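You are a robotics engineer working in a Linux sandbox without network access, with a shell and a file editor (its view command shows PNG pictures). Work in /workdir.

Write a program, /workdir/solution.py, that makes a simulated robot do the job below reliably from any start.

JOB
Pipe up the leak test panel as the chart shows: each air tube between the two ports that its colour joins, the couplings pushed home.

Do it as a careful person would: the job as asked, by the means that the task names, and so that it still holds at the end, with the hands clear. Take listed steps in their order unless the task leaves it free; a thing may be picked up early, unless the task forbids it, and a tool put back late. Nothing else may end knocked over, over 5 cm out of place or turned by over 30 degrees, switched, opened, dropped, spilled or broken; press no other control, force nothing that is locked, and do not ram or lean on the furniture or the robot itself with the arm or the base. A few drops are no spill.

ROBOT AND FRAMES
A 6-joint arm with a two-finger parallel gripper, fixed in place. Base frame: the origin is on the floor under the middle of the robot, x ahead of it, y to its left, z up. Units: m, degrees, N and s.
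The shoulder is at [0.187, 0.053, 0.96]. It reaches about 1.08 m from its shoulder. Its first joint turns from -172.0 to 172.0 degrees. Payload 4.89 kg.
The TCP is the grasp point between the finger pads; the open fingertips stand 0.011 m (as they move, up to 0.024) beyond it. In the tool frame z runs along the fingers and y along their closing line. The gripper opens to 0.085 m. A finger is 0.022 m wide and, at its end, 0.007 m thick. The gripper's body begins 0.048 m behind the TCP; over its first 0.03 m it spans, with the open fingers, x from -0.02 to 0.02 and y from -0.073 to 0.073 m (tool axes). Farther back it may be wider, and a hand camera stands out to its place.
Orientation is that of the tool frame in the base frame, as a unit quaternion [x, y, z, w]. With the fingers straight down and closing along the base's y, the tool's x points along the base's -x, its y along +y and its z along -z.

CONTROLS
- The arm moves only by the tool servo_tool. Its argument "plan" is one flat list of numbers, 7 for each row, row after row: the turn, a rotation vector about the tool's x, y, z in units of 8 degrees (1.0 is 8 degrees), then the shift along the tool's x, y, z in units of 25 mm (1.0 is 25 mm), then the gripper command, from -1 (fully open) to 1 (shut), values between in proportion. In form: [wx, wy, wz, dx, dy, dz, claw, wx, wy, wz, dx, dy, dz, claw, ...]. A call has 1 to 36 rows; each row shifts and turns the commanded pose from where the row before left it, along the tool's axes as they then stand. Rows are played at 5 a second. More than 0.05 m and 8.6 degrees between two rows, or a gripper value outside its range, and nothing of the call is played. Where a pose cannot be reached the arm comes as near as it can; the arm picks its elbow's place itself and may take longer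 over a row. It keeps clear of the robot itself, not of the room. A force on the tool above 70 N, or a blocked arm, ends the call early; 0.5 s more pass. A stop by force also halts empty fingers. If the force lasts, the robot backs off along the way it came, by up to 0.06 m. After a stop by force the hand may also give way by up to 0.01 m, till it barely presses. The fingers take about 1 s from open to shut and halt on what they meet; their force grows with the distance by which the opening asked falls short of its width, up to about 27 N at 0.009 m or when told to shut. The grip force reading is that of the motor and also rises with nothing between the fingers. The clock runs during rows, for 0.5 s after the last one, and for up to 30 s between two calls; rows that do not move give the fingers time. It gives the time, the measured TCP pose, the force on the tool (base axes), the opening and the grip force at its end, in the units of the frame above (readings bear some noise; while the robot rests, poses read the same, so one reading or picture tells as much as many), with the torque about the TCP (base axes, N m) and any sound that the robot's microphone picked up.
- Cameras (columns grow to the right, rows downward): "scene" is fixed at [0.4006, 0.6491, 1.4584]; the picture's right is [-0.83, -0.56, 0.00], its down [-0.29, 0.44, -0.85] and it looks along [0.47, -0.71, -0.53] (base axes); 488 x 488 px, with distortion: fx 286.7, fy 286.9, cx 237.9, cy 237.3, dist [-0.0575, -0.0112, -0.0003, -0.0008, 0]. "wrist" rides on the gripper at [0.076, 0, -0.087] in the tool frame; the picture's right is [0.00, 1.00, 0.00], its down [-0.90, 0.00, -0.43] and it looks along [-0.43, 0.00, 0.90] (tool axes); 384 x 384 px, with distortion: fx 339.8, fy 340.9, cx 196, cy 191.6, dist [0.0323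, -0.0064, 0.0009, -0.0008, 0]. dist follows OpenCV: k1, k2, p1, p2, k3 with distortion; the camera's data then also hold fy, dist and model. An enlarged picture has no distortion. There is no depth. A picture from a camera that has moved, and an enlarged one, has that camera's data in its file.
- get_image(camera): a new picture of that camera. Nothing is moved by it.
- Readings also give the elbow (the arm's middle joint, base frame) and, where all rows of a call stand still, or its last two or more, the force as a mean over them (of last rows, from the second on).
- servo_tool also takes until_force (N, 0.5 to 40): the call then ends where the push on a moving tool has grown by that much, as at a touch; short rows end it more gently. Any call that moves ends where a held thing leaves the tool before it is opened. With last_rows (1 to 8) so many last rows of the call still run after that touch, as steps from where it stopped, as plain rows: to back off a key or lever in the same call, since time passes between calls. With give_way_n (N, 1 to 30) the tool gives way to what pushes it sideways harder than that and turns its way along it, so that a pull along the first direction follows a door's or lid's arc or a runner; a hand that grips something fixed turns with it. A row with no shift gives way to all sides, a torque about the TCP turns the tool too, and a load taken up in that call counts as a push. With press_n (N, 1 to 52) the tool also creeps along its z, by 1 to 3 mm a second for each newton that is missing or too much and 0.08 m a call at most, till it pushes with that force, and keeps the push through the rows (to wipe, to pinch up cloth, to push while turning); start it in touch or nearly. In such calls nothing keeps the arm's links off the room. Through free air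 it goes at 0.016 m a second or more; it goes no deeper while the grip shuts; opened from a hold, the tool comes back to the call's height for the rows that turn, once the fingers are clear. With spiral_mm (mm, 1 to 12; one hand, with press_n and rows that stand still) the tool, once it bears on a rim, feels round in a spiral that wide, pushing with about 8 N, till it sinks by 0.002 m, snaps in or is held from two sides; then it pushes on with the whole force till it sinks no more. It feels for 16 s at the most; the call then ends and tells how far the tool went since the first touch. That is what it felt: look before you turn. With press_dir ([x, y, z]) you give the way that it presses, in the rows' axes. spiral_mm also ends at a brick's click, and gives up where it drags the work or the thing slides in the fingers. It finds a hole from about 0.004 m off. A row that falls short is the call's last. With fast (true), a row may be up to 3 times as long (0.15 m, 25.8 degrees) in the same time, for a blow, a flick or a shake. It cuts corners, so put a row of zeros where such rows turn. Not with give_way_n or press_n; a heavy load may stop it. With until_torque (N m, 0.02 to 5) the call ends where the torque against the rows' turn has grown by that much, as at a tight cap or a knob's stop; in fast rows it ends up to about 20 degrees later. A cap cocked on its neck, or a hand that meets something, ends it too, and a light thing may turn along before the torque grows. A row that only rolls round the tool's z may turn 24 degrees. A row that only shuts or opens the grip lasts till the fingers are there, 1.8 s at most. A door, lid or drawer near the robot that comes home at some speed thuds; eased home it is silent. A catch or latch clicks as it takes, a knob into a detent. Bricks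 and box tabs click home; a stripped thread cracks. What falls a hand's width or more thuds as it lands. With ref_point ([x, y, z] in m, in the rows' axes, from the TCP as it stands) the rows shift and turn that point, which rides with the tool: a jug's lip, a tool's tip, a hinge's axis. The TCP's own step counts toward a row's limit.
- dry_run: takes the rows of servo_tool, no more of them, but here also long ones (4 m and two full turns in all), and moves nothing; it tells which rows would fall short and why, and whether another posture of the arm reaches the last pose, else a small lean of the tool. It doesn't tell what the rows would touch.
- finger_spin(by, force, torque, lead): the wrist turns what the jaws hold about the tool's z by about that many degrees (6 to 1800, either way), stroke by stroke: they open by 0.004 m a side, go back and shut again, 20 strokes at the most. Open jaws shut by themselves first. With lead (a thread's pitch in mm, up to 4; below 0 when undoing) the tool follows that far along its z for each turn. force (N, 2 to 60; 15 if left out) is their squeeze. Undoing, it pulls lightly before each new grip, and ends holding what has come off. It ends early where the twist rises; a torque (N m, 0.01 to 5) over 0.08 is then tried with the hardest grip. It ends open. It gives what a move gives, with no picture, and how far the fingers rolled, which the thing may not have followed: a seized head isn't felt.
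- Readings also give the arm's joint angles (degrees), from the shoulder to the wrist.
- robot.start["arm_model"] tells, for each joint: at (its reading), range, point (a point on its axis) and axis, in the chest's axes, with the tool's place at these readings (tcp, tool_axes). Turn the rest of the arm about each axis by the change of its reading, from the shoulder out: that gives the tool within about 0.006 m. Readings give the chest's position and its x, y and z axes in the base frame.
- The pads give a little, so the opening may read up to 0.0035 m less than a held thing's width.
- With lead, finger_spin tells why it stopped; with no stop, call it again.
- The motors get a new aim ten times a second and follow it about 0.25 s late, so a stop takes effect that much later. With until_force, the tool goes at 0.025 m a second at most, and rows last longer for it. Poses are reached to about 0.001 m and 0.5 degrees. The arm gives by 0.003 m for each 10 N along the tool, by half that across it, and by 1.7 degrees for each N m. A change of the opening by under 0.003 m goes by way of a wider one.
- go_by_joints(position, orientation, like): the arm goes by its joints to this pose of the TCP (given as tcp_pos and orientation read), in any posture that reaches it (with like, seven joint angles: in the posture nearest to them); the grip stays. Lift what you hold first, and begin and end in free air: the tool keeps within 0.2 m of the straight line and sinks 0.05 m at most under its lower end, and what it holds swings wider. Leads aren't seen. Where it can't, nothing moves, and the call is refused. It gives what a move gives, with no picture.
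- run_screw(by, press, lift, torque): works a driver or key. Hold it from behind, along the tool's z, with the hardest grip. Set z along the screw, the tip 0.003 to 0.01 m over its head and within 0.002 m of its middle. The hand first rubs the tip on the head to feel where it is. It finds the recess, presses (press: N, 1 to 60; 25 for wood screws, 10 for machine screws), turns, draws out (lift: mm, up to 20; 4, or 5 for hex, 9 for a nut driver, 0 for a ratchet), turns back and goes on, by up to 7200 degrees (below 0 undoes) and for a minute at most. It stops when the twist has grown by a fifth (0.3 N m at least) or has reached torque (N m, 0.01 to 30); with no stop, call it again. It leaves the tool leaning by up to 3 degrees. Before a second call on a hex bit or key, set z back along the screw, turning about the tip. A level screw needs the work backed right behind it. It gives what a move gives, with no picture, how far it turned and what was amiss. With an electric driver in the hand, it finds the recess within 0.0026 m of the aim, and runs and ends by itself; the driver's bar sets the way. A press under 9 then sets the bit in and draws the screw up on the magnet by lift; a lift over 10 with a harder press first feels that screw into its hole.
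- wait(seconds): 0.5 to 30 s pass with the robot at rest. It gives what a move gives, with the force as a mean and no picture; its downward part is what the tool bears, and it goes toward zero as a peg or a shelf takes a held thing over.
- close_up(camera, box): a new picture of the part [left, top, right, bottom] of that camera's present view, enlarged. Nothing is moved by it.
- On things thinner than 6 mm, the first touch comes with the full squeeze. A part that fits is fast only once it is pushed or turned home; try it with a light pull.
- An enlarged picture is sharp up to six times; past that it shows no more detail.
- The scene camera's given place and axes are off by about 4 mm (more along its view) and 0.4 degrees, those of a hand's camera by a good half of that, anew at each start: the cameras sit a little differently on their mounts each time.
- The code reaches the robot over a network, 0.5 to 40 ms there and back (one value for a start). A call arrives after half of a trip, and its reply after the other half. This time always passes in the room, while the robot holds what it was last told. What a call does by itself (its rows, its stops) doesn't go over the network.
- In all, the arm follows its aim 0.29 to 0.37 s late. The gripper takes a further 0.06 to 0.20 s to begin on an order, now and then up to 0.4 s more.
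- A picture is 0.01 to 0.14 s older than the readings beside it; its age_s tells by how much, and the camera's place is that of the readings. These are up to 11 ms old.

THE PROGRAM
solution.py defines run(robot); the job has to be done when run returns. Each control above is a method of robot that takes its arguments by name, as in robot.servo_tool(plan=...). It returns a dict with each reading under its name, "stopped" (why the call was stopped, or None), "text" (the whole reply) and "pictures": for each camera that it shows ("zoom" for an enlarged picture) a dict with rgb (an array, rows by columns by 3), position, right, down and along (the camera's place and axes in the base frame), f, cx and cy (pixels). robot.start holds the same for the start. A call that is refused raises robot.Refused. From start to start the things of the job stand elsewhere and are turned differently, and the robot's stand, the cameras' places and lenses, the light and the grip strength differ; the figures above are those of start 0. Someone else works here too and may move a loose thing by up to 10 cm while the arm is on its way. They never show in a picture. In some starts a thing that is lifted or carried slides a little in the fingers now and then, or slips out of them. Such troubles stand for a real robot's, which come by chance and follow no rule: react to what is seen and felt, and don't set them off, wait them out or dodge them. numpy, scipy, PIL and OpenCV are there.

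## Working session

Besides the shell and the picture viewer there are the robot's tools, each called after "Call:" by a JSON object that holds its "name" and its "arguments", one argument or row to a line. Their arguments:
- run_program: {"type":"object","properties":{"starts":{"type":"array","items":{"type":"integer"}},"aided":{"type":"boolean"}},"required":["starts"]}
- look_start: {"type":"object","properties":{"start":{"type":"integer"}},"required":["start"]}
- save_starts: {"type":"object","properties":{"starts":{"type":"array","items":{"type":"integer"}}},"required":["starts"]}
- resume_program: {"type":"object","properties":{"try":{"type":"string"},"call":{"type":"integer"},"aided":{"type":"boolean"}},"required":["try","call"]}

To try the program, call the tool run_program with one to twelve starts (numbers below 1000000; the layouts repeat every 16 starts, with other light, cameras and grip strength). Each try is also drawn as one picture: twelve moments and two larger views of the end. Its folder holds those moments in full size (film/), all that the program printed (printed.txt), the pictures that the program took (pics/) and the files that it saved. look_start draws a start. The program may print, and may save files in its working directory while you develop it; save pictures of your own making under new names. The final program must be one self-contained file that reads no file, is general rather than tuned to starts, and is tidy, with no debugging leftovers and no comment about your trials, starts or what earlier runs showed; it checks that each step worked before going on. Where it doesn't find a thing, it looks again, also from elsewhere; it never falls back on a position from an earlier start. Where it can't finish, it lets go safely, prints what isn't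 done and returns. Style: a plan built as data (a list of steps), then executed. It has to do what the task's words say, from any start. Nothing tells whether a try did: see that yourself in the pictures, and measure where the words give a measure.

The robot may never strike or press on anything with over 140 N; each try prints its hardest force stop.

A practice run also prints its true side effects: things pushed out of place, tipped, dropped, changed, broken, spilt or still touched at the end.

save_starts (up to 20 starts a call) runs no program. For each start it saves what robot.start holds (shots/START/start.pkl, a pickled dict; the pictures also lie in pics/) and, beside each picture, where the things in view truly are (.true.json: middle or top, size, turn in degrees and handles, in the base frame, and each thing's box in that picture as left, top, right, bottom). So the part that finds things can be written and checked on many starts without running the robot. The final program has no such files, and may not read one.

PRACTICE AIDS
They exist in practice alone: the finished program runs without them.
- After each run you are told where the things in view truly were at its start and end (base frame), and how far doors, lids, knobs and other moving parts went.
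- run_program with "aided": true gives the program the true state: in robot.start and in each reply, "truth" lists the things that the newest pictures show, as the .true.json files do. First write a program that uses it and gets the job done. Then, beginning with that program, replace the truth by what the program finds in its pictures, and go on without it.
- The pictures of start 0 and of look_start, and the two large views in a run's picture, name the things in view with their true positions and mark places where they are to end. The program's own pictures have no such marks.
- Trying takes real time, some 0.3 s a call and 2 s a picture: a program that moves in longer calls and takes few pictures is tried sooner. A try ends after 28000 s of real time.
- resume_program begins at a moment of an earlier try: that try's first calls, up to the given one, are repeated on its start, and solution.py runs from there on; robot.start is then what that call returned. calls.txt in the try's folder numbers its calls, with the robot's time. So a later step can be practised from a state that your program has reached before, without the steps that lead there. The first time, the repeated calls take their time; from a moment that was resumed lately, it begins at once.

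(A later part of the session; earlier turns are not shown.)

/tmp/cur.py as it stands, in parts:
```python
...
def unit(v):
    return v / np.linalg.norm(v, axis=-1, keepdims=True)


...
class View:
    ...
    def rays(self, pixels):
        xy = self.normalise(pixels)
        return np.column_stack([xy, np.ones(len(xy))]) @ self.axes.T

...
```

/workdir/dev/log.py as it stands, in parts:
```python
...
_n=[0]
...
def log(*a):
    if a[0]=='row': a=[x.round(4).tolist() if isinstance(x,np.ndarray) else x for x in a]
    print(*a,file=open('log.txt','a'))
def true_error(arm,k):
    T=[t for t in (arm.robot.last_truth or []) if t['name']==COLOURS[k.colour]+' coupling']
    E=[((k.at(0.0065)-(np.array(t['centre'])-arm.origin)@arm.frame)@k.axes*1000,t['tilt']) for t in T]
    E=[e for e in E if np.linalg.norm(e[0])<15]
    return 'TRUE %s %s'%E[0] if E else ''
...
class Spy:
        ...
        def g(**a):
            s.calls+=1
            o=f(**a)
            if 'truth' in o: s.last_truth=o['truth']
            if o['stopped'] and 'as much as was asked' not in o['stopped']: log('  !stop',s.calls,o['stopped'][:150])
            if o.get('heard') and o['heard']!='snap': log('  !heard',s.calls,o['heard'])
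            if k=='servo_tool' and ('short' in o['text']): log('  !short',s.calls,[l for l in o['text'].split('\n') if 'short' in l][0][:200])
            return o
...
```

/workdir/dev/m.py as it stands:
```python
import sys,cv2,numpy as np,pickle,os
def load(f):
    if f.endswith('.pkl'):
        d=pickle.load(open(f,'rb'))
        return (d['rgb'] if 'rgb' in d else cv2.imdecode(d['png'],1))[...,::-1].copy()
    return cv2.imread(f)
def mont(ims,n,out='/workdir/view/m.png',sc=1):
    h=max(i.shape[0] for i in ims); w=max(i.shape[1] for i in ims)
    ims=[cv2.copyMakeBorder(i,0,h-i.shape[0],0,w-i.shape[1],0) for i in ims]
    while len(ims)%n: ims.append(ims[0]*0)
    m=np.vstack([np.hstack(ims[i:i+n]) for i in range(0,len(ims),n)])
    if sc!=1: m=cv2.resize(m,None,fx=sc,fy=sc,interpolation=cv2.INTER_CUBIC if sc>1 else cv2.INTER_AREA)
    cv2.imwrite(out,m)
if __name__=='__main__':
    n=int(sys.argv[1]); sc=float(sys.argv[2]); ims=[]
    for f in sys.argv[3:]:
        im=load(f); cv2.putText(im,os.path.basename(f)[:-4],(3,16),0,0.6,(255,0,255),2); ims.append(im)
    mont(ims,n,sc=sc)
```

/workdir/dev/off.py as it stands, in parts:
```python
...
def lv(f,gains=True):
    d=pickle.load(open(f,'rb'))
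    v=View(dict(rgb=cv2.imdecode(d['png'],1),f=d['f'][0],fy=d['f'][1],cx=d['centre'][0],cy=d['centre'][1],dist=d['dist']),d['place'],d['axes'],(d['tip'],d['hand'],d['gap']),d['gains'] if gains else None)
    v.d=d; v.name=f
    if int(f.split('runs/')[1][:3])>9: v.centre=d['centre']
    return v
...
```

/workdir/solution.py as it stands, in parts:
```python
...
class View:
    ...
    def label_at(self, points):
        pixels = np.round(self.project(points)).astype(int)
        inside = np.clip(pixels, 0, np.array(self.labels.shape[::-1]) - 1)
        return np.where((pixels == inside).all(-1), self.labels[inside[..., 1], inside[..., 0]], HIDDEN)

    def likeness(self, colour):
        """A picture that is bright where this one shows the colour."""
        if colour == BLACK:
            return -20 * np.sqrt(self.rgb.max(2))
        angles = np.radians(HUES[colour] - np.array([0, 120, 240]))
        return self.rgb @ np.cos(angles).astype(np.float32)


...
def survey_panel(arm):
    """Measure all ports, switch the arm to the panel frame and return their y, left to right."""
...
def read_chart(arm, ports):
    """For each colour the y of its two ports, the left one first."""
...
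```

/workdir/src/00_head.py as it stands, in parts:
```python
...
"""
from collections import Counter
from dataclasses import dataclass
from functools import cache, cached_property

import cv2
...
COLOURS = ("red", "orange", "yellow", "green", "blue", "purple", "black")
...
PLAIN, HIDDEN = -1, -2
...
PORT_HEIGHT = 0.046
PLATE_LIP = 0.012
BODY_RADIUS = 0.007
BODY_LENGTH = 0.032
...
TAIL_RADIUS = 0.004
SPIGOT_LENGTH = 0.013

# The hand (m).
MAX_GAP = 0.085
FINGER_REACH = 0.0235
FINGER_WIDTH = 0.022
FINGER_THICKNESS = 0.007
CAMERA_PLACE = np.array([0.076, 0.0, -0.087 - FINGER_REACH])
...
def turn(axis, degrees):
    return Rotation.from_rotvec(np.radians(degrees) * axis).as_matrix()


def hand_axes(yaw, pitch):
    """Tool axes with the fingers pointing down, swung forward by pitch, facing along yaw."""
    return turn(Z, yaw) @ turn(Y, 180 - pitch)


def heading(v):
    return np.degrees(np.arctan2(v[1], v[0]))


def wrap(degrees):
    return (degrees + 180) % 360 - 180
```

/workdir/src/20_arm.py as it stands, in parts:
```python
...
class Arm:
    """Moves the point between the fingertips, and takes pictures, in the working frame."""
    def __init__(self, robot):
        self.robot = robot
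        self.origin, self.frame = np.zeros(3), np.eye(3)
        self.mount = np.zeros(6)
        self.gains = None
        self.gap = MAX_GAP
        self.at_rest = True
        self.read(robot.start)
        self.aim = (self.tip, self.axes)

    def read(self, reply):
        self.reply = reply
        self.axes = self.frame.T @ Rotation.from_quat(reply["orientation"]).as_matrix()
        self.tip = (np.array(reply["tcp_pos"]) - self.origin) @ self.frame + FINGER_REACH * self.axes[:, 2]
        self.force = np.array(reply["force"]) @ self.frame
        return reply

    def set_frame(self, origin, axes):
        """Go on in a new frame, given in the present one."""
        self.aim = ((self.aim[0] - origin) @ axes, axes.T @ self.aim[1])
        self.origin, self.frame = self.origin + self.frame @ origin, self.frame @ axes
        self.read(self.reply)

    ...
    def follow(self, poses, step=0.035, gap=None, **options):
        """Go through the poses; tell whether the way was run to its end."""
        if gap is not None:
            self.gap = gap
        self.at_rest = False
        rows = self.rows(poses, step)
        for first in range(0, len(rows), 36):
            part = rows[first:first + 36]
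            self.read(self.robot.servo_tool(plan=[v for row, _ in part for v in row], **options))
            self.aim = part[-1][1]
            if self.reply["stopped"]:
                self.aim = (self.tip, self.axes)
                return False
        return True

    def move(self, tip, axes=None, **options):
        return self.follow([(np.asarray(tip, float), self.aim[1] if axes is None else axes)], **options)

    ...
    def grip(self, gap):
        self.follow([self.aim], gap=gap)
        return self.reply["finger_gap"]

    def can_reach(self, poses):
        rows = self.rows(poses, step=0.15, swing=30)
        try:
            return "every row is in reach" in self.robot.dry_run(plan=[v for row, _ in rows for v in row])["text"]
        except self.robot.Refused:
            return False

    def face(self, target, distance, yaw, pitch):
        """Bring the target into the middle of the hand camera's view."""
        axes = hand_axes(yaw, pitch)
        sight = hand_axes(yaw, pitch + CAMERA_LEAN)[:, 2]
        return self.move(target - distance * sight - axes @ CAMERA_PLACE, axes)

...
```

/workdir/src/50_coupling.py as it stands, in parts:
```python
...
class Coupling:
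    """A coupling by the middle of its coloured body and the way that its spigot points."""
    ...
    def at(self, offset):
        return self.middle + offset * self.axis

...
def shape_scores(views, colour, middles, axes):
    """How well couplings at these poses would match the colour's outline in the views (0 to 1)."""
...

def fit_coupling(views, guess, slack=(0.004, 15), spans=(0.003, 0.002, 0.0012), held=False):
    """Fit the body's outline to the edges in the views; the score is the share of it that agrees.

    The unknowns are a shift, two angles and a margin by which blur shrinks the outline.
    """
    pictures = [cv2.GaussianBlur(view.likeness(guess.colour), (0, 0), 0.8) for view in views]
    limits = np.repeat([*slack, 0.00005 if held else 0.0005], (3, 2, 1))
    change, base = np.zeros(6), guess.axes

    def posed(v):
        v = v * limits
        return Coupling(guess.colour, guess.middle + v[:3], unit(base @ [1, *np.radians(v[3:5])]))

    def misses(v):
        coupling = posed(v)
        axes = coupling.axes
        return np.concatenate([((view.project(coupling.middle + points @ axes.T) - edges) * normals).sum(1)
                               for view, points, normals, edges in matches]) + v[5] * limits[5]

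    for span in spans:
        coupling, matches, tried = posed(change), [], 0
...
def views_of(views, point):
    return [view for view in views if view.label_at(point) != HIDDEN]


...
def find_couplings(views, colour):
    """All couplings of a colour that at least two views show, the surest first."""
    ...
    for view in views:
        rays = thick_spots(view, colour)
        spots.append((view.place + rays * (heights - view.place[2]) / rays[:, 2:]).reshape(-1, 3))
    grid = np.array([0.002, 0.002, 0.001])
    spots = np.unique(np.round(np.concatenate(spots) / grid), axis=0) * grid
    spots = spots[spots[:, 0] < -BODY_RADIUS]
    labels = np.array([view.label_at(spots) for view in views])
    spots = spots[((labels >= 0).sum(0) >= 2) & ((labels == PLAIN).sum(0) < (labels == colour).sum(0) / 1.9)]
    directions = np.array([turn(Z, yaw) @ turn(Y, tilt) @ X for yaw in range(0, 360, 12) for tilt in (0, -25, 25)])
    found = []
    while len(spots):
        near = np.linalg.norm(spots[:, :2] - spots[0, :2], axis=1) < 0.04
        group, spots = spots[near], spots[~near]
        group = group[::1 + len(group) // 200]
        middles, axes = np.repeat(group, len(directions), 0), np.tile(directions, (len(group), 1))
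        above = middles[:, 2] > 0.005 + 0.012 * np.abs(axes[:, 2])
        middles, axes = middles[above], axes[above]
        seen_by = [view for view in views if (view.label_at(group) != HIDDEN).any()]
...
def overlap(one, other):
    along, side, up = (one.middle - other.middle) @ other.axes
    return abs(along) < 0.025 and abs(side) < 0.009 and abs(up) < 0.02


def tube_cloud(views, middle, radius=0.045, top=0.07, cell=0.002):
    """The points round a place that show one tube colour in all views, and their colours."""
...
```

View /workdir/view/m.png

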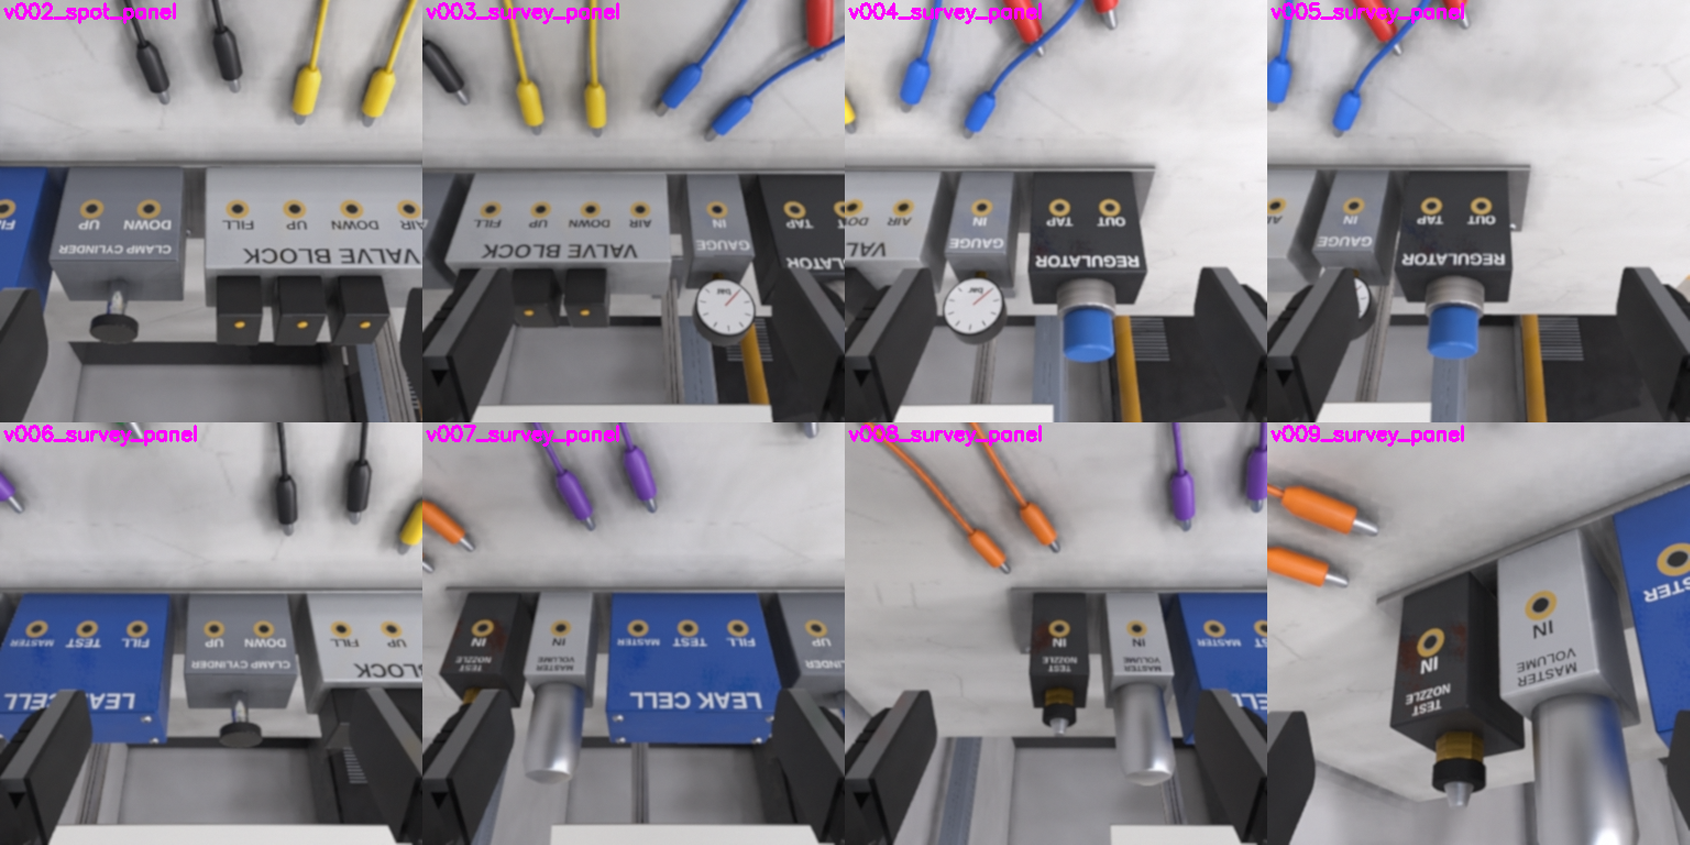

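```bash
cd /workdir/dev; cat > t5.py <<'E'
from off import *
V={i:lv(glob.glob('../runs/010_start1/v%03d*'%i)[0]) for i in range(2,10)}
def tri(*obs):
    A=np.zeros((3,3));b=np.zeros(3)
    for i,(u,v) in obs:
        k=i-2; p=((u-422.4*(k%4))/1.1,(v-422.4*(k//4))/1.1)
        r=unit(V[i].rays(p)[0]); P=np.eye(3)-np.outer(r,r); A+=P; b+=P@V[i].place
    return np.linalg.solve(A,b)
print('cyl top',tri((7,(551,774)),(8,(1147,774))))
print('cyl top front',tri((7,(549,765)),(8,(1149,765))))
print('chart corner',tri((7,(551,826)),(8,(1138,826))))
print('knob',tri((4,(1088,352)),(5,(1453,349))))
print('gauge centre',tri((3,(725,307)),(4,(973,307))))
print('leak cell top corner',tri((6,(166,742)),(7,(773,743))))
s=pickle.load(open(sorted(glob.glob('../shots/*/start.pkl'))[0],'rb'))
print(s['arm_model']['range'],s['arm_model']['point'],s['arm_model']['tcp'],s.keys())
E
python3 t5.py
```

```text
cyl top [ 0.8595 -0.292   0.8895]
cyl top front [ 0.8496 -0.292   0.8863]
chart corner [ 0.8983 -0.2953  0.9159]
knob [0.8585 0.2778 0.8883]
gauge centre [0.8446 0.1953 0.8606]
leak cell top corner [ 0.8705 -0.1257  0.8628]
[[-170.0, 170.0], [-95.0, 112.0], [0.0, 0.0], [2.0, 164.0], [-66.0, 273.0], [-170.0, 170.0], [-175.0, 175.0]] [[0.06, 0.0, 0.0], [0.1873, 0.0534, 0.0], [0.1873, 0.0534, 0.0], [0.0618, 0.0138, 0.4248], [0.2134, -0.3477, 0.43], [0.3305, -0.2986, 0.43], [0.3691, -0.3908, 0.33]] [0.3691, -0.3908, 0.1879] dict_keys(['stopped', 'text', 'time_s', 'tcp_pos', 'orientation', 'force', 'wrist_torque', 'finger_gap', 'grasp_force', 'joint angles', 'elbow', 'chest position', 'chest axes', 'pictures', 'arm_model'])
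```

```bash
cd /workdir; cp -r src /tmp/src_010; python3 - <<'E'
import re
def sub(f,a,b):
    s=open(f).read(); assert s.count(a)==1,(f,a,s.count(a)); open(f,'w').write(s.replace(a,b))
sub('src/00_head.py','''from collections import Counter
from dataclasses import dataclass
from functools import cache, cached_property
''','''import heapq
from collections import Counter
from dataclasses import dataclass
from functools import cache, cached_property
from itertools import combinations, islice, permutations, product
''')
sub('src/00_head.py','''SPIGOT_LENGTH = 0.013
''','''SPIGOT_LENGTH = 0.013
NOSE = BODY_LENGTH / 2 + SPIGOT_LENGTH
TUBE_SPAN = 0.28
''')
sub('src/20_arm.py','''            if self.reply["stopped"]:
''','''            if self.reply["stopped"] or "out of reach" in self.reply["text"]:
''')
sub('src/20_arm.py','''            self.at_rest = True

    def look''','''            self.at_rest = True
            if np.linalg.norm(self.tip - self.aim[0]) > 0.003 or np.abs(self.axes - self.aim[1]).max() > 0.02:
                log("  !resync", (self.tip - self.aim[0]) * 1000, np.abs(self.axes - self.aim[1]).max())  # DEV
                self.aim = (self.tip, self.axes)

    def look''')
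sub('src/50_coupling.py','''def fit_coupling(views, guess, slack=(0.004, 15), spans=(0.003, 0.002, 0.0012), held=False):
    """Fit the body's outline to the edges in the views; the score is the share of it that agrees.

    The unknowns are a shift, two angles and a margin by which blur shrinks the outline.
    """
    pictures = [cv2.GaussianBlur(view.likeness(guess.colour), (0, 0), 0.8) for view in views]
    limits = np.repeat([*slack, 0.00005 if held else 0.0005], (3, 2, 1))
    change, base = np.zeros(6), guess.axes

    def posed(v):
        v = v * limits
        return Coupling(guess.colour, guess.middle + v[:3], unit(base @ [1, *np.radians(v[3:5])]))
''','''def fit_coupling(views, guess, shifts=(0.004, 0.004, 0.004), turns=(15, 15), spans=(0.003, 0.002, 0.0012), held=False):
    """Fit the body's outline to the edges in the views; the score is the share of it that agrees.

    The unknowns are the shifts along, across and up, the turns sideways and up (the arguments tell
    how large they may be), and a margin by which blur shrinks the outline.
    """
    pictures = [cv2.GaussianBlur(view.likeness(guess.colour), (0, 0), 0.8) for view in views]
    limits = np.array([*shifts, *turns, 0.00005 if held else 0.0005])
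    change, base = np.zeros(6), guess.axes

    def posed(v):
        v = v * limits
        return Coupling(guess.colour, guess.middle + base @ v[:3], unit(base @ [1, *np.radians(v[3:5])]))
''')
sub('src/50_coupling.py','''    directions = np.array([turn(Z, yaw) @ turn(Y, tilt) @ X for yaw in range(0, 360, 12) for tilt in (0, -25, 25)])
''','''    directions = np.array([turn(Z, yaw) @ turn(Y, tilt) @ X for tilt in (0, -25, 25, -50, 50)
                           for yaw in range(0, 360, 12 if abs(tilt) < 40 else 24)])
''')
E
cat > src/60_grasp.py <<'E'
# ---------------------------------------------------------------- choosing a grasp

CARRY_HEIGHT = 0.075
MAX_HAND_YAW = 130


def finger_section(depth):
    """Half width and thickness of a finger at this distance behind its tip."""
    return (np.where(depth < 0.035, FINGER_WIDTH / 2, 0.02),
            np.interp(depth, (0, 0.003, 0.006, 0.02, 0.04, 0.07), (FINGER_THICKNESS, 0.008, 0.013, 0.018, 0.03, 0.05)))


@cache
def hand_shell(gap):
    """Points on the outside of the fingers, the gripper, the camera and the wrist, from the tip in tool axes."""
    points = []
    for depth in np.arange(0, 0.1, 0.005):
        half, thickness = finger_section(depth)
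        points += [(x * half, side * (gap / 2 + y * thickness), -depth)
                   for x in (-1, -0.5, 0, 0.5, 1) for y in (0, 0.33, 0.67, 1) for side in (-1, 1)]
    for radius, depth in ((0.042, 0.105), (0.042, 0.15), (0.05, 0.2), (0.06, 0.26), (0.06, 0.32)):
        points += [(radius * np.cos(a), radius * np.sin(a), -depth) for a in np.radians(np.arange(0, 360, 30))]
    points += [(-0.06, y, -depth) for y in (-0.02, 0.02) for depth in (0.125, 0.15)]
    points += [CAMERA_PLACE + (x, y, z) for x in (-0.015, 0.025) for y in (-0.016, 0.016) for z in (-0.03, 0.008)]
    return np.array(points)


@dataclass
class Fixture:
    """All that is rigid: the table, the panel with its chart, and the couplings seated at these ports."""
    half_width: float
    seated: list

    def holds_any(self, points):
        x, y, z = points.T
        height = np.select([x > 0.055, x > -0.002, x > -PLATE_LIP - 0.001], [0.6, 0.16, 0.009], 0)
        if np.any(z < np.where(np.abs(y) < self.half_width, height, 0) - 0.0001):
            return True
        _, y, z = points[x > -BODY_LENGTH - 0.004].T
        return any(np.any(np.hypot(y - port, z - PORT_HEIGHT) < 0.011) for port in self.seated)


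@dataclass(eq=False)
class Grasp:
    """The fingers come down along way_in to the landing, open to the gap, slide to the tip and shut."""
    axes: np.ndarray
    way_in: np.ndarray
    landing: np.ndarray
    landing_gap: float
    tip: np.ndarray
    gap: float
    cost: float
    plugs: bool = False

    def above(self, distance):
        return self.landing - distance * self.way_in

    @property
    def hover(self):
        return self.above(max(0.03, CARRY_HEIGHT - self.landing[2]) / -self.way_in[2])

    @property
    def slides(self):
        return np.linalg.norm(self.tip - self.landing) > 0.001

    def descent(self):
        return [self.above(distance) for distance in np.arange(0.07, -0.001, -0.005)]

    def slide(self):
        return np.linspace(self.landing, self.tip, 8 if self.slides else 0)

    def swept(self):
        stops = [(tip, self.landing_gap) for tip in self.descent()[::2]] + [(tip, self.gap) for tip in self.slide()]
        return np.concatenate([tip + hand_shell(gap) @ self.axes.T for tip, gap in stops])

    def meets(self, cloud, tips, gap):
        """Which points come to lie in the fingers, in their ends, and between them at the last stop."""
        x, y, z = np.moveaxis((cloud - np.reshape(tips, (-1, 1, 3))) @ self.axes, -1, 0)
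        half, thickness = finger_section(-z)
        level = (z < 0.0005) & (np.abs(x) < half + 0.001)
        inside = level & (np.abs(y) > gap / 2 - 0.001) & (np.abs(y) < gap / 2 + thickness)
        in_ends = inside & (np.abs(y) < gap / 2 + FINGER_THICKNESS) & (z > -0.025)
        between = level & (np.abs(y) < gap / 2) & (z > -0.04)
        return inside.any(0), in_ends.any(0), between[-1]

    def clash(self, cloud):
        """About how many millimetres of other tubes the fingers would land on or pinch; brushing counts less."""
        brushed, trodden, pinched = self.meets(cloud, self.descent(), self.landing_gap)
        weights = np.select([trodden | pinched, brushed], [1.0, 0.15], 0)
        if self.slides:
            brushed, _, pinched = self.meets(cloud, self.slide(), self.gap)
            weights = np.maximum(weights, np.select([pinched, brushed], [0.12, 0.04], 0))
        order = np.argsort(-weights)[:np.count_nonzero(weights)]
        _, firsts = np.unique(np.round(cloud[order, :2] / 0.002) @ (1, 1j), return_index=True)
        return 0.8 * weights[order][firsts].sum()

    def resembles(self, other):
        return np.linalg.norm(self.landing - other.landing) < 0.011 and np.linalg.norm(self.tip - other.tip) < 0.02


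def strangers(coupling, cloud, colours):
    """The cloud without the coupling itself and the start of its own tube."""
    along, side, up = ((cloud - coupling.middle) @ coupling.axes).T
    own = (colours == coupling.colour) & (along > -0.075) & (along < NOSE) \
        & (np.abs(side) < np.interp(along, (-0.035, -0.025), (0.008, 0.011)))
    inside = (np.abs(along) < 0.016) & (np.hypot(side, up) < BODY_RADIUS + 0.0005)
    under = (np.abs(along) < 0.02) & (np.abs(side) < BODY_RADIUS) & (up < 0)
    return cloud[~(own | inside | under)]


def above_table(tip, axes, gap):
    drop = FINGER_WIDTH / 2 * abs(axes[2, 0]) + (gap / 2 + FINGER_THICKNESS) * abs(axes[2, 1])
    return np.array([tip[0], tip[1], max(tip[2], drop + 0.0006)])


# The choices for a grasp on a coupling, each with its price.
PITCHES = {20: 0, 30: 2, 0: 1, 45: 3, -15: 3}
GAPS = {0.026: 0, 0.020: 0.7}
OFFSETS = {0: 0, -0.004: 1.5, -0.009: 4, 0.008: 1, 0.015: 3}
SLIDES = {0: 0, -0.012: 2, -0.022: 2.5, -0.034: 3, -0.048: 4, 0.012: 2.5, 0.022: 3, 0.032: 3.5, 0.045: 4, 0.06: 5}
REGRASP_PRICE = 7


def coupling_grasps(coupling):
    """All grasps on a coupling; those that don't suit the ports serve to lay it down somewhere better."""
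    grasps = []
    for reverse, pitch in product((False, True), PITCHES):
        yaw = wrap(coupling.yaw + 180 * reverse)
        lean = pitch + (-coupling.tilt if reverse else coupling.tilt)
        if abs(yaw) > MAX_HAND_YAW:
            continue
        axes = hand_axes(yaw, np.clip(lean, -20, 50))
        for gap, offset, slide in product(GAPS, OFFSETS, SLIDES):
            tip, landing = (above_table(coupling.at(s) - 0.004 * coupling.axes[:, 2], axes, gap)
                            for s in (offset, offset + slide))
            landing_gap = 0.003 if offset + slide > NOSE + 0.015 else gap
            plugs = not reverse and 20 <= pitch <= 30 and offset <= 0 and -20 <= lean <= 50
            cost = PITCHES[pitch] + GAPS[gap] + OFFSETS[offset] + SLIDES[slide] + REGRASP_PRICE * (not plugs) + reverse
            grasps += [Grasp(axes, way_in, landing, landing_gap, tip, gap, cost, plugs) for way_in in (-Z, axes[:, 2])]
    return grasps


def tube_grasps(own, goal):
    """Grasps on the plain stretches of the tube that these points show, the cheaper the nearer to the goal."""
    grasps = []
    for cell in np.unique(np.round(own[:, :2] / 0.006), axis=0):
        near = own[np.linalg.norm(own[:, :2] - 0.006 * cell, axis=1) < 0.013]
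        if len(near) < 20:
            continue
        middle = near.mean(0)
        spread, ways = np.linalg.eigh(np.cov(near[:, :2].T))
        if spread[0] < 0.0022 ** 2 and spread[1] > 0.0055 ** 2:
            axes = hand_axes((heading(ways[:, 1]) + 90) % 180 - 90, 0)
            tip = above_table(middle - 0.01 * Z, axes, 0.016)
            grasps.append(Grasp(axes, -Z, tip, 0.016, tip, 0.016, 150 * np.linalg.norm((middle - goal)[:2])))
    return grasps


def rank_grasps(grasps, cloud, fixture, failed=()):
    """Yield the grasps that keep clear of the fixture, the least obstructed first."""
    queue = [(grasp.cost, False, i) for i, grasp in enumerate(grasps)]
    heapq.heapify(queue)
    while queue:
        _, judged, i = heapq.heappop(queue)
        grasp = grasps[i]
        if judged:
            yield grasp
        elif not fixture.holds_any(grasp.swept()):
            grasp.cost += grasp.clash(cloud) + 10 * sum(grasp.resembles(other) for other in failed)
            heapq.heappush(queue, (grasp.cost, True, i))


def draw_back(coupling, grasp, cloud):
    """How far a gripped coupling has to go backward to have nothing over its nose."""
    along, side, up = ((cloud - coupling.middle) @ coupling.axes).T
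    over = (np.abs(side) < 0.005) & (up > 0.003) & (along > (grasp.landing - coupling.middle) @ coupling.axis)
    return max(0, NOSE + 0.005 - along[over].min(initial=1), coupling.at(NOSE)[0] + 0.012)


E
cat > src/65_plan.py <<'E'
# ---------------------------------------------------------------- the plan

@dataclass(eq=False)
class Step:
    """Plug one end of the tube of this colour into the port at this y."""
    colour: int
    port: float
    other_port: float
    done: bool = False

    @property
    def goal(self):
        return Coupling(self.colour, np.array([-BODY_LENGTH / 2, self.port, PORT_HEIGHT]), X)

    @property
    def centre(self):
        return (self.port + self.other_port) / 2

    def depth_in_loop(self, point):
        """How far a point lies inside the loop that the plugged tube will make, seen from above."""
        half = abs(self.port - self.centre)
        length = 0.185 - 0.25 * half
        side = [(0.2, half), (-0.4 * length, half), (-0.9 * length, 0.02), (-length, 0.005)]
        outline = np.float32(side + [(x, -y) for x, y in side[::-1]])
        return cv2.pointPolygonTest(outline, (float(point[0]), float(point[1] - self.centre)), True)


def build_plan(chart):
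    return [Step(colour, port, other) for colour, pair in chart.items() for port, other in (pair, pair[::-1])]


def tube_order(steps, loose, first_cost):
    """The order of the colours in which plugged loops bury the fewest loose couplings."""
    tubes = {step.colour: step for step in steps}
    harm = Counter()
    for step, coupling in product(tubes.values(), loose):
        depth = step.depth_in_loop(coupling.middle)
        covered = np.interp(abs(depth), (0.012, 0.04), (1, 0))
        encircled = np.interp(depth, (-0.04, -0.012), (0, 1))
        apart = abs(step.centre - tubes[coupling.colour].centre)
        harm[step.colour, coupling.colour] += 8 * covered + 50 * apart * encircled
    return min(permutations(tubes), key=lambda order: first_cost[order[0]] + sum(map(harm.__getitem__, combinations(order, 2))))


def first_end_cost(step, coupling, partner):
    """The price of starting a tube this way: for crossing its legs, winding them up and dragging the other end."""
    side = np.sign(coupling.at(-0.03)[1] - partner.at(-0.03)[1])
    crosses = side * (step.port - step.other_port) < 0
    winds = side * (step.port - partner.middle[1]) < 0.02
    drag = max(0, np.linalg.norm(step.goal.middle - partner.middle) - TUBE_SPAN)
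    return 12 * crosses + 14 * winds + 300 * drag


E
cat > src/70_job.py <<'E'
# ---------------------------------------------------------------- watching the table

class Watch:
    """Keeps pictures of the table up to date and finds the loose couplings in them."""

    def __init__(self, arm, plan):
        self.arm, self.plan = arm, plan
        self.pictures = {}
        self.fresh = set()
        self.ghosts = []

    @property
    def views(self):
        return list(self.pictures.values())

    def outdate(self, *ys):
        self.fresh = {(x, y) for x, y in self.fresh if not min(ys) - 0.25 < y < max(ys) + 0.25}

    def get_ready(self):
        tip = self.arm.aim[0]
        if tip[2] < 0.105:
            self.arm.move((min(tip[0], -0.06), tip[1], 0.12))
        if abs(heading(-self.arm.aim[1][:, 0])) > 60:
            self.arm.move((min(tip[0], -0.1), tip[1], 0.13), hand_axes(0, 10))
        self.arm.gap = MAX_GAP

    def overview(self, thorough=False):
        """Renew the outdated pictures; if thorough, all of them, and add the front of the table."""
        ys = [round(0.1 * i, 1) for i in range(-5, 6)][::1 if self.arm.tip[1] < 0 else -1]
        stations = [(-0.12, y) for y in ys]
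        self.pictures = {station: self.pictures[station] for station in stations if station in self.fresh}
        if thorough:
            self.pictures = {}
            stations += [(-0.27, y) for y in ys[::-1]]
        self.get_ready()
        for x, y in stations:
            if (x, y) not in self.pictures:
                self.arm.face(np.array([x, y, 0]), 0.34, 0, (8, -12)[round(10 * y) % 2] - 12 * (x < -0.2))
                self.pictures[x, y] = self.arm.look()
        self.fresh = set(stations)
        if self.arm.gains is None:
            self.arm.gains = np.median([view.gains for view in self.views], axis=0)

    def unplugged(self, views, colour):
        seats = [step.goal.middle for step in self.plan if step.done]
        return [coupling for coupling in find_couplings(views, colour)
                if all(np.linalg.norm(coupling.middle - seat) > 0.018 for seat in seats)]

    def loose(self, colour):
        """The couplings of a colour that are still to be plugged, as far as the overview shows them."""
        found = [coupling for coupling in self.unplugged(self.views, colour)
                 if not any(ghost.colour == colour and overlap(coupling, ghost) for ghost in self.ghosts)]
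        return found[:sum(step.colour == colour and not step.done for step in self.plan)]

    def close_views(self, place, slants=((-40, 12), (0, -10), (40, 12))):
        self.get_ready()
        views = []
        for yaw, pitch in slants:
            self.arm.face(np.array([min(place[0], -0.045), place[1], place[2]]), 0.25, yaw, pitch)
            views.append(self.arm.look((90, 86, 302, 298)))
        return views

    def confirm(self, coupling):
        """The coupling as a close look shows it, or None, and the views."""
        views = self.close_views(coupling.middle)
        found = self.unplugged(views, coupling.colour)
        nearest = min(found, key=lambda other: np.linalg.norm(other.middle - coupling.middle), default=None)
        if nearest is None or np.linalg.norm(nearest.middle - coupling.middle) > 0.025:
            self.ghosts.append(coupling)
            return None, views
        return nearest, views

    def cloud(self, middle, radius):
        return tube_cloud(self.views, middle, radius, cell=0.003)

    def along_tube(self, colour):
        """Places all along a tube, from which close looks cover the whole of it."""
        parts = [self.cloud(np.array([-0.2, y]), 0.2) for y in (-0.4, 0, 0.4)]
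        points = np.concatenate([cloud[colours == colour] for cloud, colours in parts])
        places = []
        while len(points) > 10 and len(places) < 6:
            crowd = cKDTree(points[:, :2]).query_ball_point(points[:, :2], 0.045, return_length=True)
            places.append(np.array([*points[np.argmax(crowd), :2], 0.015]))
            points = points[np.linalg.norm((points - places[-1])[:, :2], axis=1) > 0.045]
        return places

    def looks_seated(self, step, views):
        seen = fit_coupling(views, step.goal, shifts=(0.004, 0.001, 0.0003), turns=(2, 1))
        shape = shape_scores(views, step.colour, seen.middle[None], seen.axis[None])[0]
        log("seated", COLOURS[step.colour], len(views), round(seen.score, 2), round(shape, 2), (seen.middle - step.goal.middle) * 1000)  # DEV
        return seen.score > 0.3 and shape > 0.7 and seen.middle[0] > step.goal.middle[0] - 0.002

    def recheck(self):
        """Look at every plugged port again, and reopen the steps whose coupling isn't home."""
        middle, views = np.inf, []
        for step in sorted((step for step in self.plan if step.done), key=lambda step: step.port):
            if abs(step.port - middle) > 0.045:
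                middle = step.port + 0.03
                views = self.close_views((0, middle, PORT_HEIGHT), slants=((0, -10),))
            step.done = self.looks_seated(step, views) or self.looks_seated(step, self.close_views(step.goal.middle))


# ---------------------------------------------------------------- handling

PLUG_PITCHES = (14, 42)
COUPLING_GAPS = (0.012, 0.0152)
TOUCH_FORCE = 4
SNAG_FORCE = 8
PUSH_FORCE = 17


class Hand:
    """Picks couplings up, carries them, and plugs them in or lays them down."""

    def __init__(self, arm):
        self.arm = arm
        self.held = None

    @property
    def holding(self):
        return COUPLING_GAPS[0] < self.arm.reply["finger_gap"] < COUPLING_GAPS[1]

    def note_hold(self, coupling):
        """Keep the coupling's pose in the tool's axes."""
        arm = self.arm
        self.held = Coupling(coupling.colour, (coupling.middle - arm.tip) @ arm.axes,
                             unit(coupling.axis @ arm.axes * (1, 0, 1)))

    @property
    def level_pitch(self):
        """The hand's pitch at which the held coupling is level."""
        return np.degrees(np.arctan(-self.held.axis[2] / self.held.axis[0]))

    def pose_for(self, x, y, z):
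        """The hand's pose that holds the coupling level and square to the panel, with its shoulder here."""
        axes = hand_axes(0, self.level_pitch)
        return np.array([x, y, z]) - axes @ self.held.at(BODY_LENGTH / 2), axes

    @staticmethod
    def approach(grasp):
        halfway = hand_axes(heading(-grasp.axes[:, 0]) / 2, 10)
        return [(np.array([min(grasp.hover[0], -0.075), grasp.hover[1], grasp.hover[2] + 0.035]), halfway),
                (grasp.hover + 0.02 * Z, grasp.axes), (grasp.hover, grasp.axes)]

    def can_take(self, grasp):
        return self.arm.can_reach(self.approach(grasp) + [(grasp.landing, grasp.axes), (grasp.tip, grasp.axes)])

    def hover(self, grasp):
        return self.arm.follow(self.approach(grasp), gap=grasp.gap)

    def still_there(self, coupling):
        view = self.arm.look((70, 0, 322, 252))
        if view.label_at(coupling.middle) == HIDDEN:
            return True
        now = fit_coupling([view], coupling, shifts=(0.001, 0.001, 0.001), turns=(3, 3))
        log("hover", round(now.score, 2), (now.middle - coupling.middle) * 1000)  # DEV
        return now.score > 0.3 and np.linalg.norm(now.middle - coupling.middle) < 0.003

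    def close_on(self, grasp):
        """From the hover, go to the grasp and shut the fingers; False if something is in their way."""
        arm = self.arm
        arm.place(grasp.hover, gap=grasp.landing_gap)
        if arm.move(grasp.above(0.016), step=0.005, until_force=TOUCH_FORCE):
            arm.move(grasp.landing, step=0.0015, until_force=TOUCH_FORCE)
        log("down", (arm.tip - grasp.landing) * 1000, bool(arm.reply["stopped"]))  # DEV
        if np.linalg.norm(arm.tip - grasp.landing) > 0.005:
            return False
        if grasp.slides:
            lift = (arm.tip[2] - grasp.landing[2] + 0.001) * Z if arm.reply["stopped"] else 0
            arm.move(grasp.landing + lift)
            arm.grip(grasp.gap)
            arm.follow([(grasp.tip + lift, grasp.axes), (grasp.tip, grasp.axes)], step=0.002, until_force=TOUCH_FORCE)
            log("slide", (arm.tip - grasp.tip) * 1000, bool(arm.reply["stopped"]))  # DEV
        arm.grip(0)
        log("gap", arm.reply["finger_gap"])  # DEV
        return True

    def back_out(self, grasp):
        self.arm.grip(grasp.gap)
        self.arm.follow([(grasp.landing + 0.002 * Z, grasp.axes)] * bool(grasp.slides and self.arm.tip[2] < grasp.tip[2] + 0.005)
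                        + [(grasp.hover, grasp.axes)], step=0.008)

    def lift(self, coupling, grasp, back):
        """Draw the gripped coupling backward by this much, then take it up to the carrying height."""
        self.note_hold(coupling)
        self.held.middle[1] = 0
        clear = self.arm.aim[0] - back * unit(coupling.axis * (1, 1, 0)) + 0.001 * Z
        return self.arm.follow([(clear, grasp.axes), (clear + grasp.hover - grasp.landing, grasp.axes)],
                               step=0.005, until_force=SNAG_FORCE) and self.holding

    def carry(self, x, y, axes):
        return self.arm.move((x, y, CARRY_HEIGHT), axes, step=0.01, until_force=SNAG_FORCE)

    def check_hold(self):
        """See how the coupling sits in the fingers now; tell whether it can be plugged in like that."""
        arm = self.arm
        view = arm.look((126, 176, 266, 316))
        guess = Coupling(self.held.colour, arm.tip + arm.axes @ self.held.middle, arm.axes @ self.held.axis)
        shifts, tilts = np.array(list(product(np.arange(-0.014, 0.0141, 0.002), (-24, -12, 0, 12, 24)))).T
        middles = guess.at(shifts[:, None])
        axes = np.array([guess.axes @ turn(Y, tilt)[:, 0] for tilt in tilts])
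        best = np.argmax(shape_scores([view], guess.colour, middles, axes) - 4 * np.abs(shifts) - 0.002 * np.abs(tilts))
        seen = fit_coupling([view], Coupling(guess.colour, middles[best], axes[best]), shifts=(0.004, 0.002, 0.0001),
                            turns=(0.3, 8), spans=(0.004, 0.002, 0.001, 0.0006), held=True)
        log("hold", round(seen.score, 2), round(shifts[best] * 1000), tilts[best], (seen.middle - guess.middle) * 1000, round(seen.tilt - guess.tilt, 1), true_error(arm, seen))  # DEV
        if seen.score > 0.3:
            self.note_hold(seen)
        ahead = self.held.middle @ self.held.axis
        return self.holding and PLUG_PITCHES[0] < self.level_pitch < PLUG_PITCHES[1] and -0.003 < ahead < 0.014

    def enter(self, port):
        """Bring the spigot half way into the port, feeling round for the hole if it meets the rim."""
        arm = self.arm
        before = self.pose_for(-SPIGOT_LENGTH - 0.005, port, PORT_HEIGHT)
        way = [self.pose_for(-0.034, port, CARRY_HEIGHT), self.pose_for(-SPIGOT_LENGTH - 0.007, port, PORT_HEIGHT)]
        if not (arm.follow(way, step=0.005, until_force=TOUCH_FORCE) and arm.place(*before)):
            return False
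        inside = self.pose_for(-SPIGOT_LENGTH / 2, port, PORT_HEIGHT)[0]
        inside = inside + BIAS  # DEV
        arm.move(before[0] + BIAS) if BIAS.any() else 0  # DEV
        arm.move(inside, step=0.001, until_force=TOUCH_FORCE)
        log("enter", (arm.tip - inside) * 1000, arm.force, bool(arm.reply["stopped"]))  # DEV
        if self.holding and arm.tip[0] < inside[0] - 0.002:
            arm.follow([arm.aim] * 3, press_n=8, spiral_mm=4, press_dir=[float(v) for v in X @ arm.aim[1]])
            log("spiral", (arm.tip - inside) * 1000, arm.force, arm.reply.get("heard"), arm.reply["text"][:600])  # DEV
            arm.aim = (arm.tip, arm.aim[1])
        return self.holding and arm.tip[0] > inside[0] - 0.004

    def push_home(self, port):
        """Push the coupling in, and try with a light pull whether it has latched."""
        arm = self.arm
        home = self.pose_for(0, port, PORT_HEIGHT)[0][0]
        snapped = "snap" in str(arm.reply.get("heard"))
        arm.move(arm.aim[0] + (home + 0.01 - arm.aim[0][0]) * X, step=0.001, until_force=PUSH_FORCE)
        snapped |= "snap" in str(arm.reply.get("heard"))
        log("push", (arm.tip - self.pose_for(0, port, PORT_HEIGHT)[0]) * 1000, arm.force, arm.reply.get("heard"), bool(arm.reply["stopped"]))  # DEV
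        deepest = arm.tip[0]
        free = arm.move(arm.aim[0] + (deepest - 0.006 - arm.aim[0][0]) * X, step=0.0007, until_force=TOUCH_FORCE)
        log("pull", round((arm.tip[0] - deepest) * 1000, 1), arm.force, not free)  # DEV
        return self.holding and not free and arm.tip[0] > deepest - 0.0015 and (snapped or deepest > home - 0.0015)

    def withdraw(self):
        tip, axes = self.arm.aim
        self.arm.follow([(np.array([min(tip[0], -0.045), *tip[1:]]), axes), (np.array([-0.07, tip[1], CARRY_HEIGHT]), axes)],
                        step=0.003, until_force=2 * SNAG_FORCE)

    def let_go(self):
        arm = self.arm
        arm.grip(max(arm.reply["finger_gap"], 0.006) + 0.01)
        tip, axes = arm.aim
        arm.move(tip + axes[:, 2] * max(0.095 - tip[2], 0.02) / axes[2, 2], step=0.01)
        self.held = None

    def lay_down(self):
        """Lower whatever is in the fingers onto the table, and let go of it."""
        tip, axes = self.arm.aim
        self.arm.move(above_table(tip * (1, 1, 0), axes, 0.026) + 0.001 * Z, step=0.003, until_force=TOUCH_FORCE)
        self.let_go()


# ---------------------------------------------------------------- the job

PATIENCE = 6
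MAX_SETBACKS = 18


class Job:
    def __init__(self, arm, plan):
        self.arm, self.plan = arm, plan
        self.watch, self.hand = Watch(arm, plan), Hand(arm)
        self.setbacks = Counter()
        self.failed_grasps = []
        self.awkward = []

    @property
    def fixture(self):
        return Fixture(max(step.port for step in self.plan) + 0.055, [step.port for step in self.plan if step.done])

    def open_steps(self, colour=None):
        return [step for step in self.plan if not step.done and colour in (None, step.colour)
                and self.setbacks[step.colour] < MAX_SETBACKS]

    # ------------------------------------------------------------ choosing

    def mishaps_at(self, coupling):
        return sum(colour == coupling.colour and np.linalg.norm((place - coupling.middle)[:2]) < 0.012
                   for colour, place in self.awkward)

    def hindrance(self, coupling):
        cloud = strangers(coupling, *tube_cloud(views_of(self.watch.views, coupling.middle), coupling.middle))
        plain = [grasp for grasp in coupling_grasps(coupling) if not grasp.slides]
        best = next(rank_grasps(plain, cloud, self.fixture), None)
        return min(best.cost if best else np.inf, 20) + 15 * self.mishaps_at(coupling)

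    def choose(self):
        """The step that is best taken next, and the coupling for it (None if none is seen)."""
        self.watch.overview()
        steps = self.open_steps()
        counts = Counter(step.colour for step in steps)
        first_cost = {colour: 1000 * (self.setbacks[colour] // PATIENCE) - 300 * (count == 1)
                      - 100 * bool(self.setbacks[colour] % PATIENCE) for colour, count in counts.items()}
        loose = {coupling: self.hindrance(coupling) for colour in counts for coupling in self.watch.loose(colour)}
        log("loose", [(COLOURS[c.colour][:3], *(c.middle * 1000).round().astype(int).tolist(), round(c.yaw), round(c.tilt), round(h)) for c, h in loose.items()])  # DEV
        for coupling, hindrance in loose.items():
            first_cost[coupling.colour] += 0.5 * hindrance
        colour = tube_order(steps, loose, first_cost)[0]
        ends = {coupling: cost for coupling, cost in loose.items() if coupling.colour == colour}
        if len(ends) < counts[colour]:
            self.watch.overview(thorough=True)
            ends = {coupling: self.hindrance(coupling) for coupling in self.watch.loose(colour)}

        def cost(option):
            step, coupling = option
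            return ends[coupling] + 5 * abs(step.port - coupling.middle[1]) \
                + sum(first_end_cost(step, coupling, partner) for partner in ends if partner is not coupling)

        return min(product(self.open_steps(colour), ends), key=cost, default=(self.open_steps(colour)[0], None))

    def free_spot(self, step, least=0.0):
        """A clear place on the table, at least this far from the hand, that the step's tube can reach."""
        here = self.arm.tip[:2]
        cloud, colours = self.watch.cloud(np.array([-0.16, here[1]]), 0.18)
        others = [end.at(s) for end in self.watch.loose(step.colour) for s in (-0.015, 0, 0.02)]
        things = np.vstack([cloud[colours != step.colour], *others, X])[:, :2]
        spots = np.array(list(product(np.arange(-0.24, -0.085, 0.01), here[1] + np.arange(-0.14, 0.141, 0.01))))
        way = np.linalg.norm(spots - here, axis=1)
        merit = np.minimum(cKDTree(things).query(spots)[0], 0.035) - 0.08 * way - (way < least)
        merit -= np.maximum(np.abs(spots[:, 1]) - self.fixture.half_width, 0)
        if step.other_port in self.fixture.seated:
            merit -= np.maximum(np.linalg.norm(spots - (0, step.other_port), axis=1) - 0.2, 0)
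        return spots[np.argmax(merit)]

    def best_grasp(self, grasps, cloud):
        ranked = rank_grasps(grasps, cloud, self.fixture, self.failed_grasps)
        return next((grasp for grasp in islice(ranked, 40) if self.hand.can_take(grasp)), None)

    # ------------------------------------------------------------ acting

    def park(self, step):
        """Lay the held coupling down in a clear place, turned toward the panel."""
        hand = self.hand
        yaw = 0
        if hand.held.axis[0] > 0:
            yaw = 110 * np.sign(heading(-self.arm.aim[1][:, 0]))
        spot = self.free_spot(step)
        log("park", spot * 1000, yaw)  # DEV
        hand.carry(*spot, hand_axes(yaw, np.clip(hand.level_pitch, 0, 35)))
        hand.lay_down()

    def tug(self, step, views, goal):
        """Take the step's tube where it is free, near the goal, and draw it toward a clear place."""
        cloud, colours = tube_cloud(views, goal, radius=0.08)
        own = colours == step.colour
        grasp = self.best_grasp(tube_grasps(cloud[own], goal), cloud[~own])
        log("tug", grasp and (grasp.tip * 1000, round(grasp.cost, 1)))  # DEV
        if grasp is None or not self.hand.hover(grasp):
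            return
        self.failed_grasps.append(grasp)
        if not self.hand.close_on(grasp):
            self.hand.back_out(grasp)
            return
        spot = self.free_spot(step, least=0.06)
        self.arm.move((*spot, 0.035), step=0.005, until_force=TOUCH_FORCE)
        self.hand.lay_down()

    def search(self, step):
        """Look closely all along the step's tube; a loose coupling and its views, or None after shifting the tube."""
        places = self.watch.along_tube(step.colour)
        log("search", [(p * 1000).round() for p in places])  # DEV
        views = []
        for place in sorted(places, key=lambda place: np.linalg.norm(place[:2] - (0, step.other_port))):
            views = self.watch.close_views(place)
            for glimpse in self.watch.unplugged(views, step.colour):
                coupling, close_views = self.watch.confirm(glimpse)
                if coupling:
                    return coupling, close_views
            self.watch.outdate(place[1])
        if places:
            self.tug(step, views, place)
        return None, views

    def pick(self, step, coupling, views):
        """Take the coupling up; the grasp, or None if that didn't work."""
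        hand = self.hand
        cloud = strangers(coupling, *tube_cloud(views, coupling.middle, radius=0.08))
        grasp = self.best_grasp(coupling_grasps(coupling), cloud)
        log("seen", coupling.middle * 1000, round(coupling.yaw), round(coupling.tilt), true_error(self.arm, coupling), grasp and describe(grasp, coupling))  # DEV
        if grasp is None or self.mishaps_at(coupling) % 4 == 3:
            self.awkward.append((step.colour, coupling.middle))
            self.tug(step, self.watch.close_views(coupling.at(-0.05)), coupling.at(-0.04))
            return None
        if not (hand.hover(grasp) and hand.still_there(coupling)):
            self.failed_grasps.append(grasp)
            return None
        if not (hand.close_on(grasp) and hand.holding):
            hand.back_out(grasp)
        elif hand.lift(coupling, grasp, draw_back(coupling, grasp, cloud)):
            return grasp
        else:
            hand.lay_down()
        self.failed_grasps.append(grasp)
        self.awkward.append((step.colour, coupling.middle))
        return None

    def attempt(self, step, coupling):
        """One try at a step; it ends with empty fingers, and tells whether the coupling is home."""
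        hand = self.hand
        log("STEP", COLOURS[step.colour], round(step.port, 3), "t", self.arm.reply["time_s"], "pic", _n[0], "call", self.arm.robot.calls)  # DEV
        if coupling:
            self.watch.outdate(coupling.middle[1])
        coupling, views = self.watch.confirm(coupling) if coupling else self.search(step)
        if coupling is None:
            return False
        self.watch.outdate(coupling.middle[1], step.port)
        grasp = self.pick(step, coupling, views)
        if grasp is None:
            return False
        if not grasp.plugs:
            self.park(step)
            return False
        if not hand.carry(-0.115, step.port, hand_axes(0, hand.level_pitch)):
            self.awkward.append((step.colour, self.arm.tip))
            hand.lay_down() if hand.holding else hand.let_go()
            return False
        if hand.check_hold():
            if hand.enter(step.port) and hand.push_home(step.port):
                hand.let_go()
                return True
            hand.withdraw()
        self.park(step) if hand.holding else hand.let_go()
        return False

    def execute(self):
        for _ in range(3):
            while self.open_steps():
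                checkpoint(self)  # DEV
                step, coupling = self.choose()
                step.done = self.attempt(step, coupling)
                self.setbacks[step.colour] += not step.done
            self.watch.recheck()
            if not self.open_steps():
                break


def run(robot):
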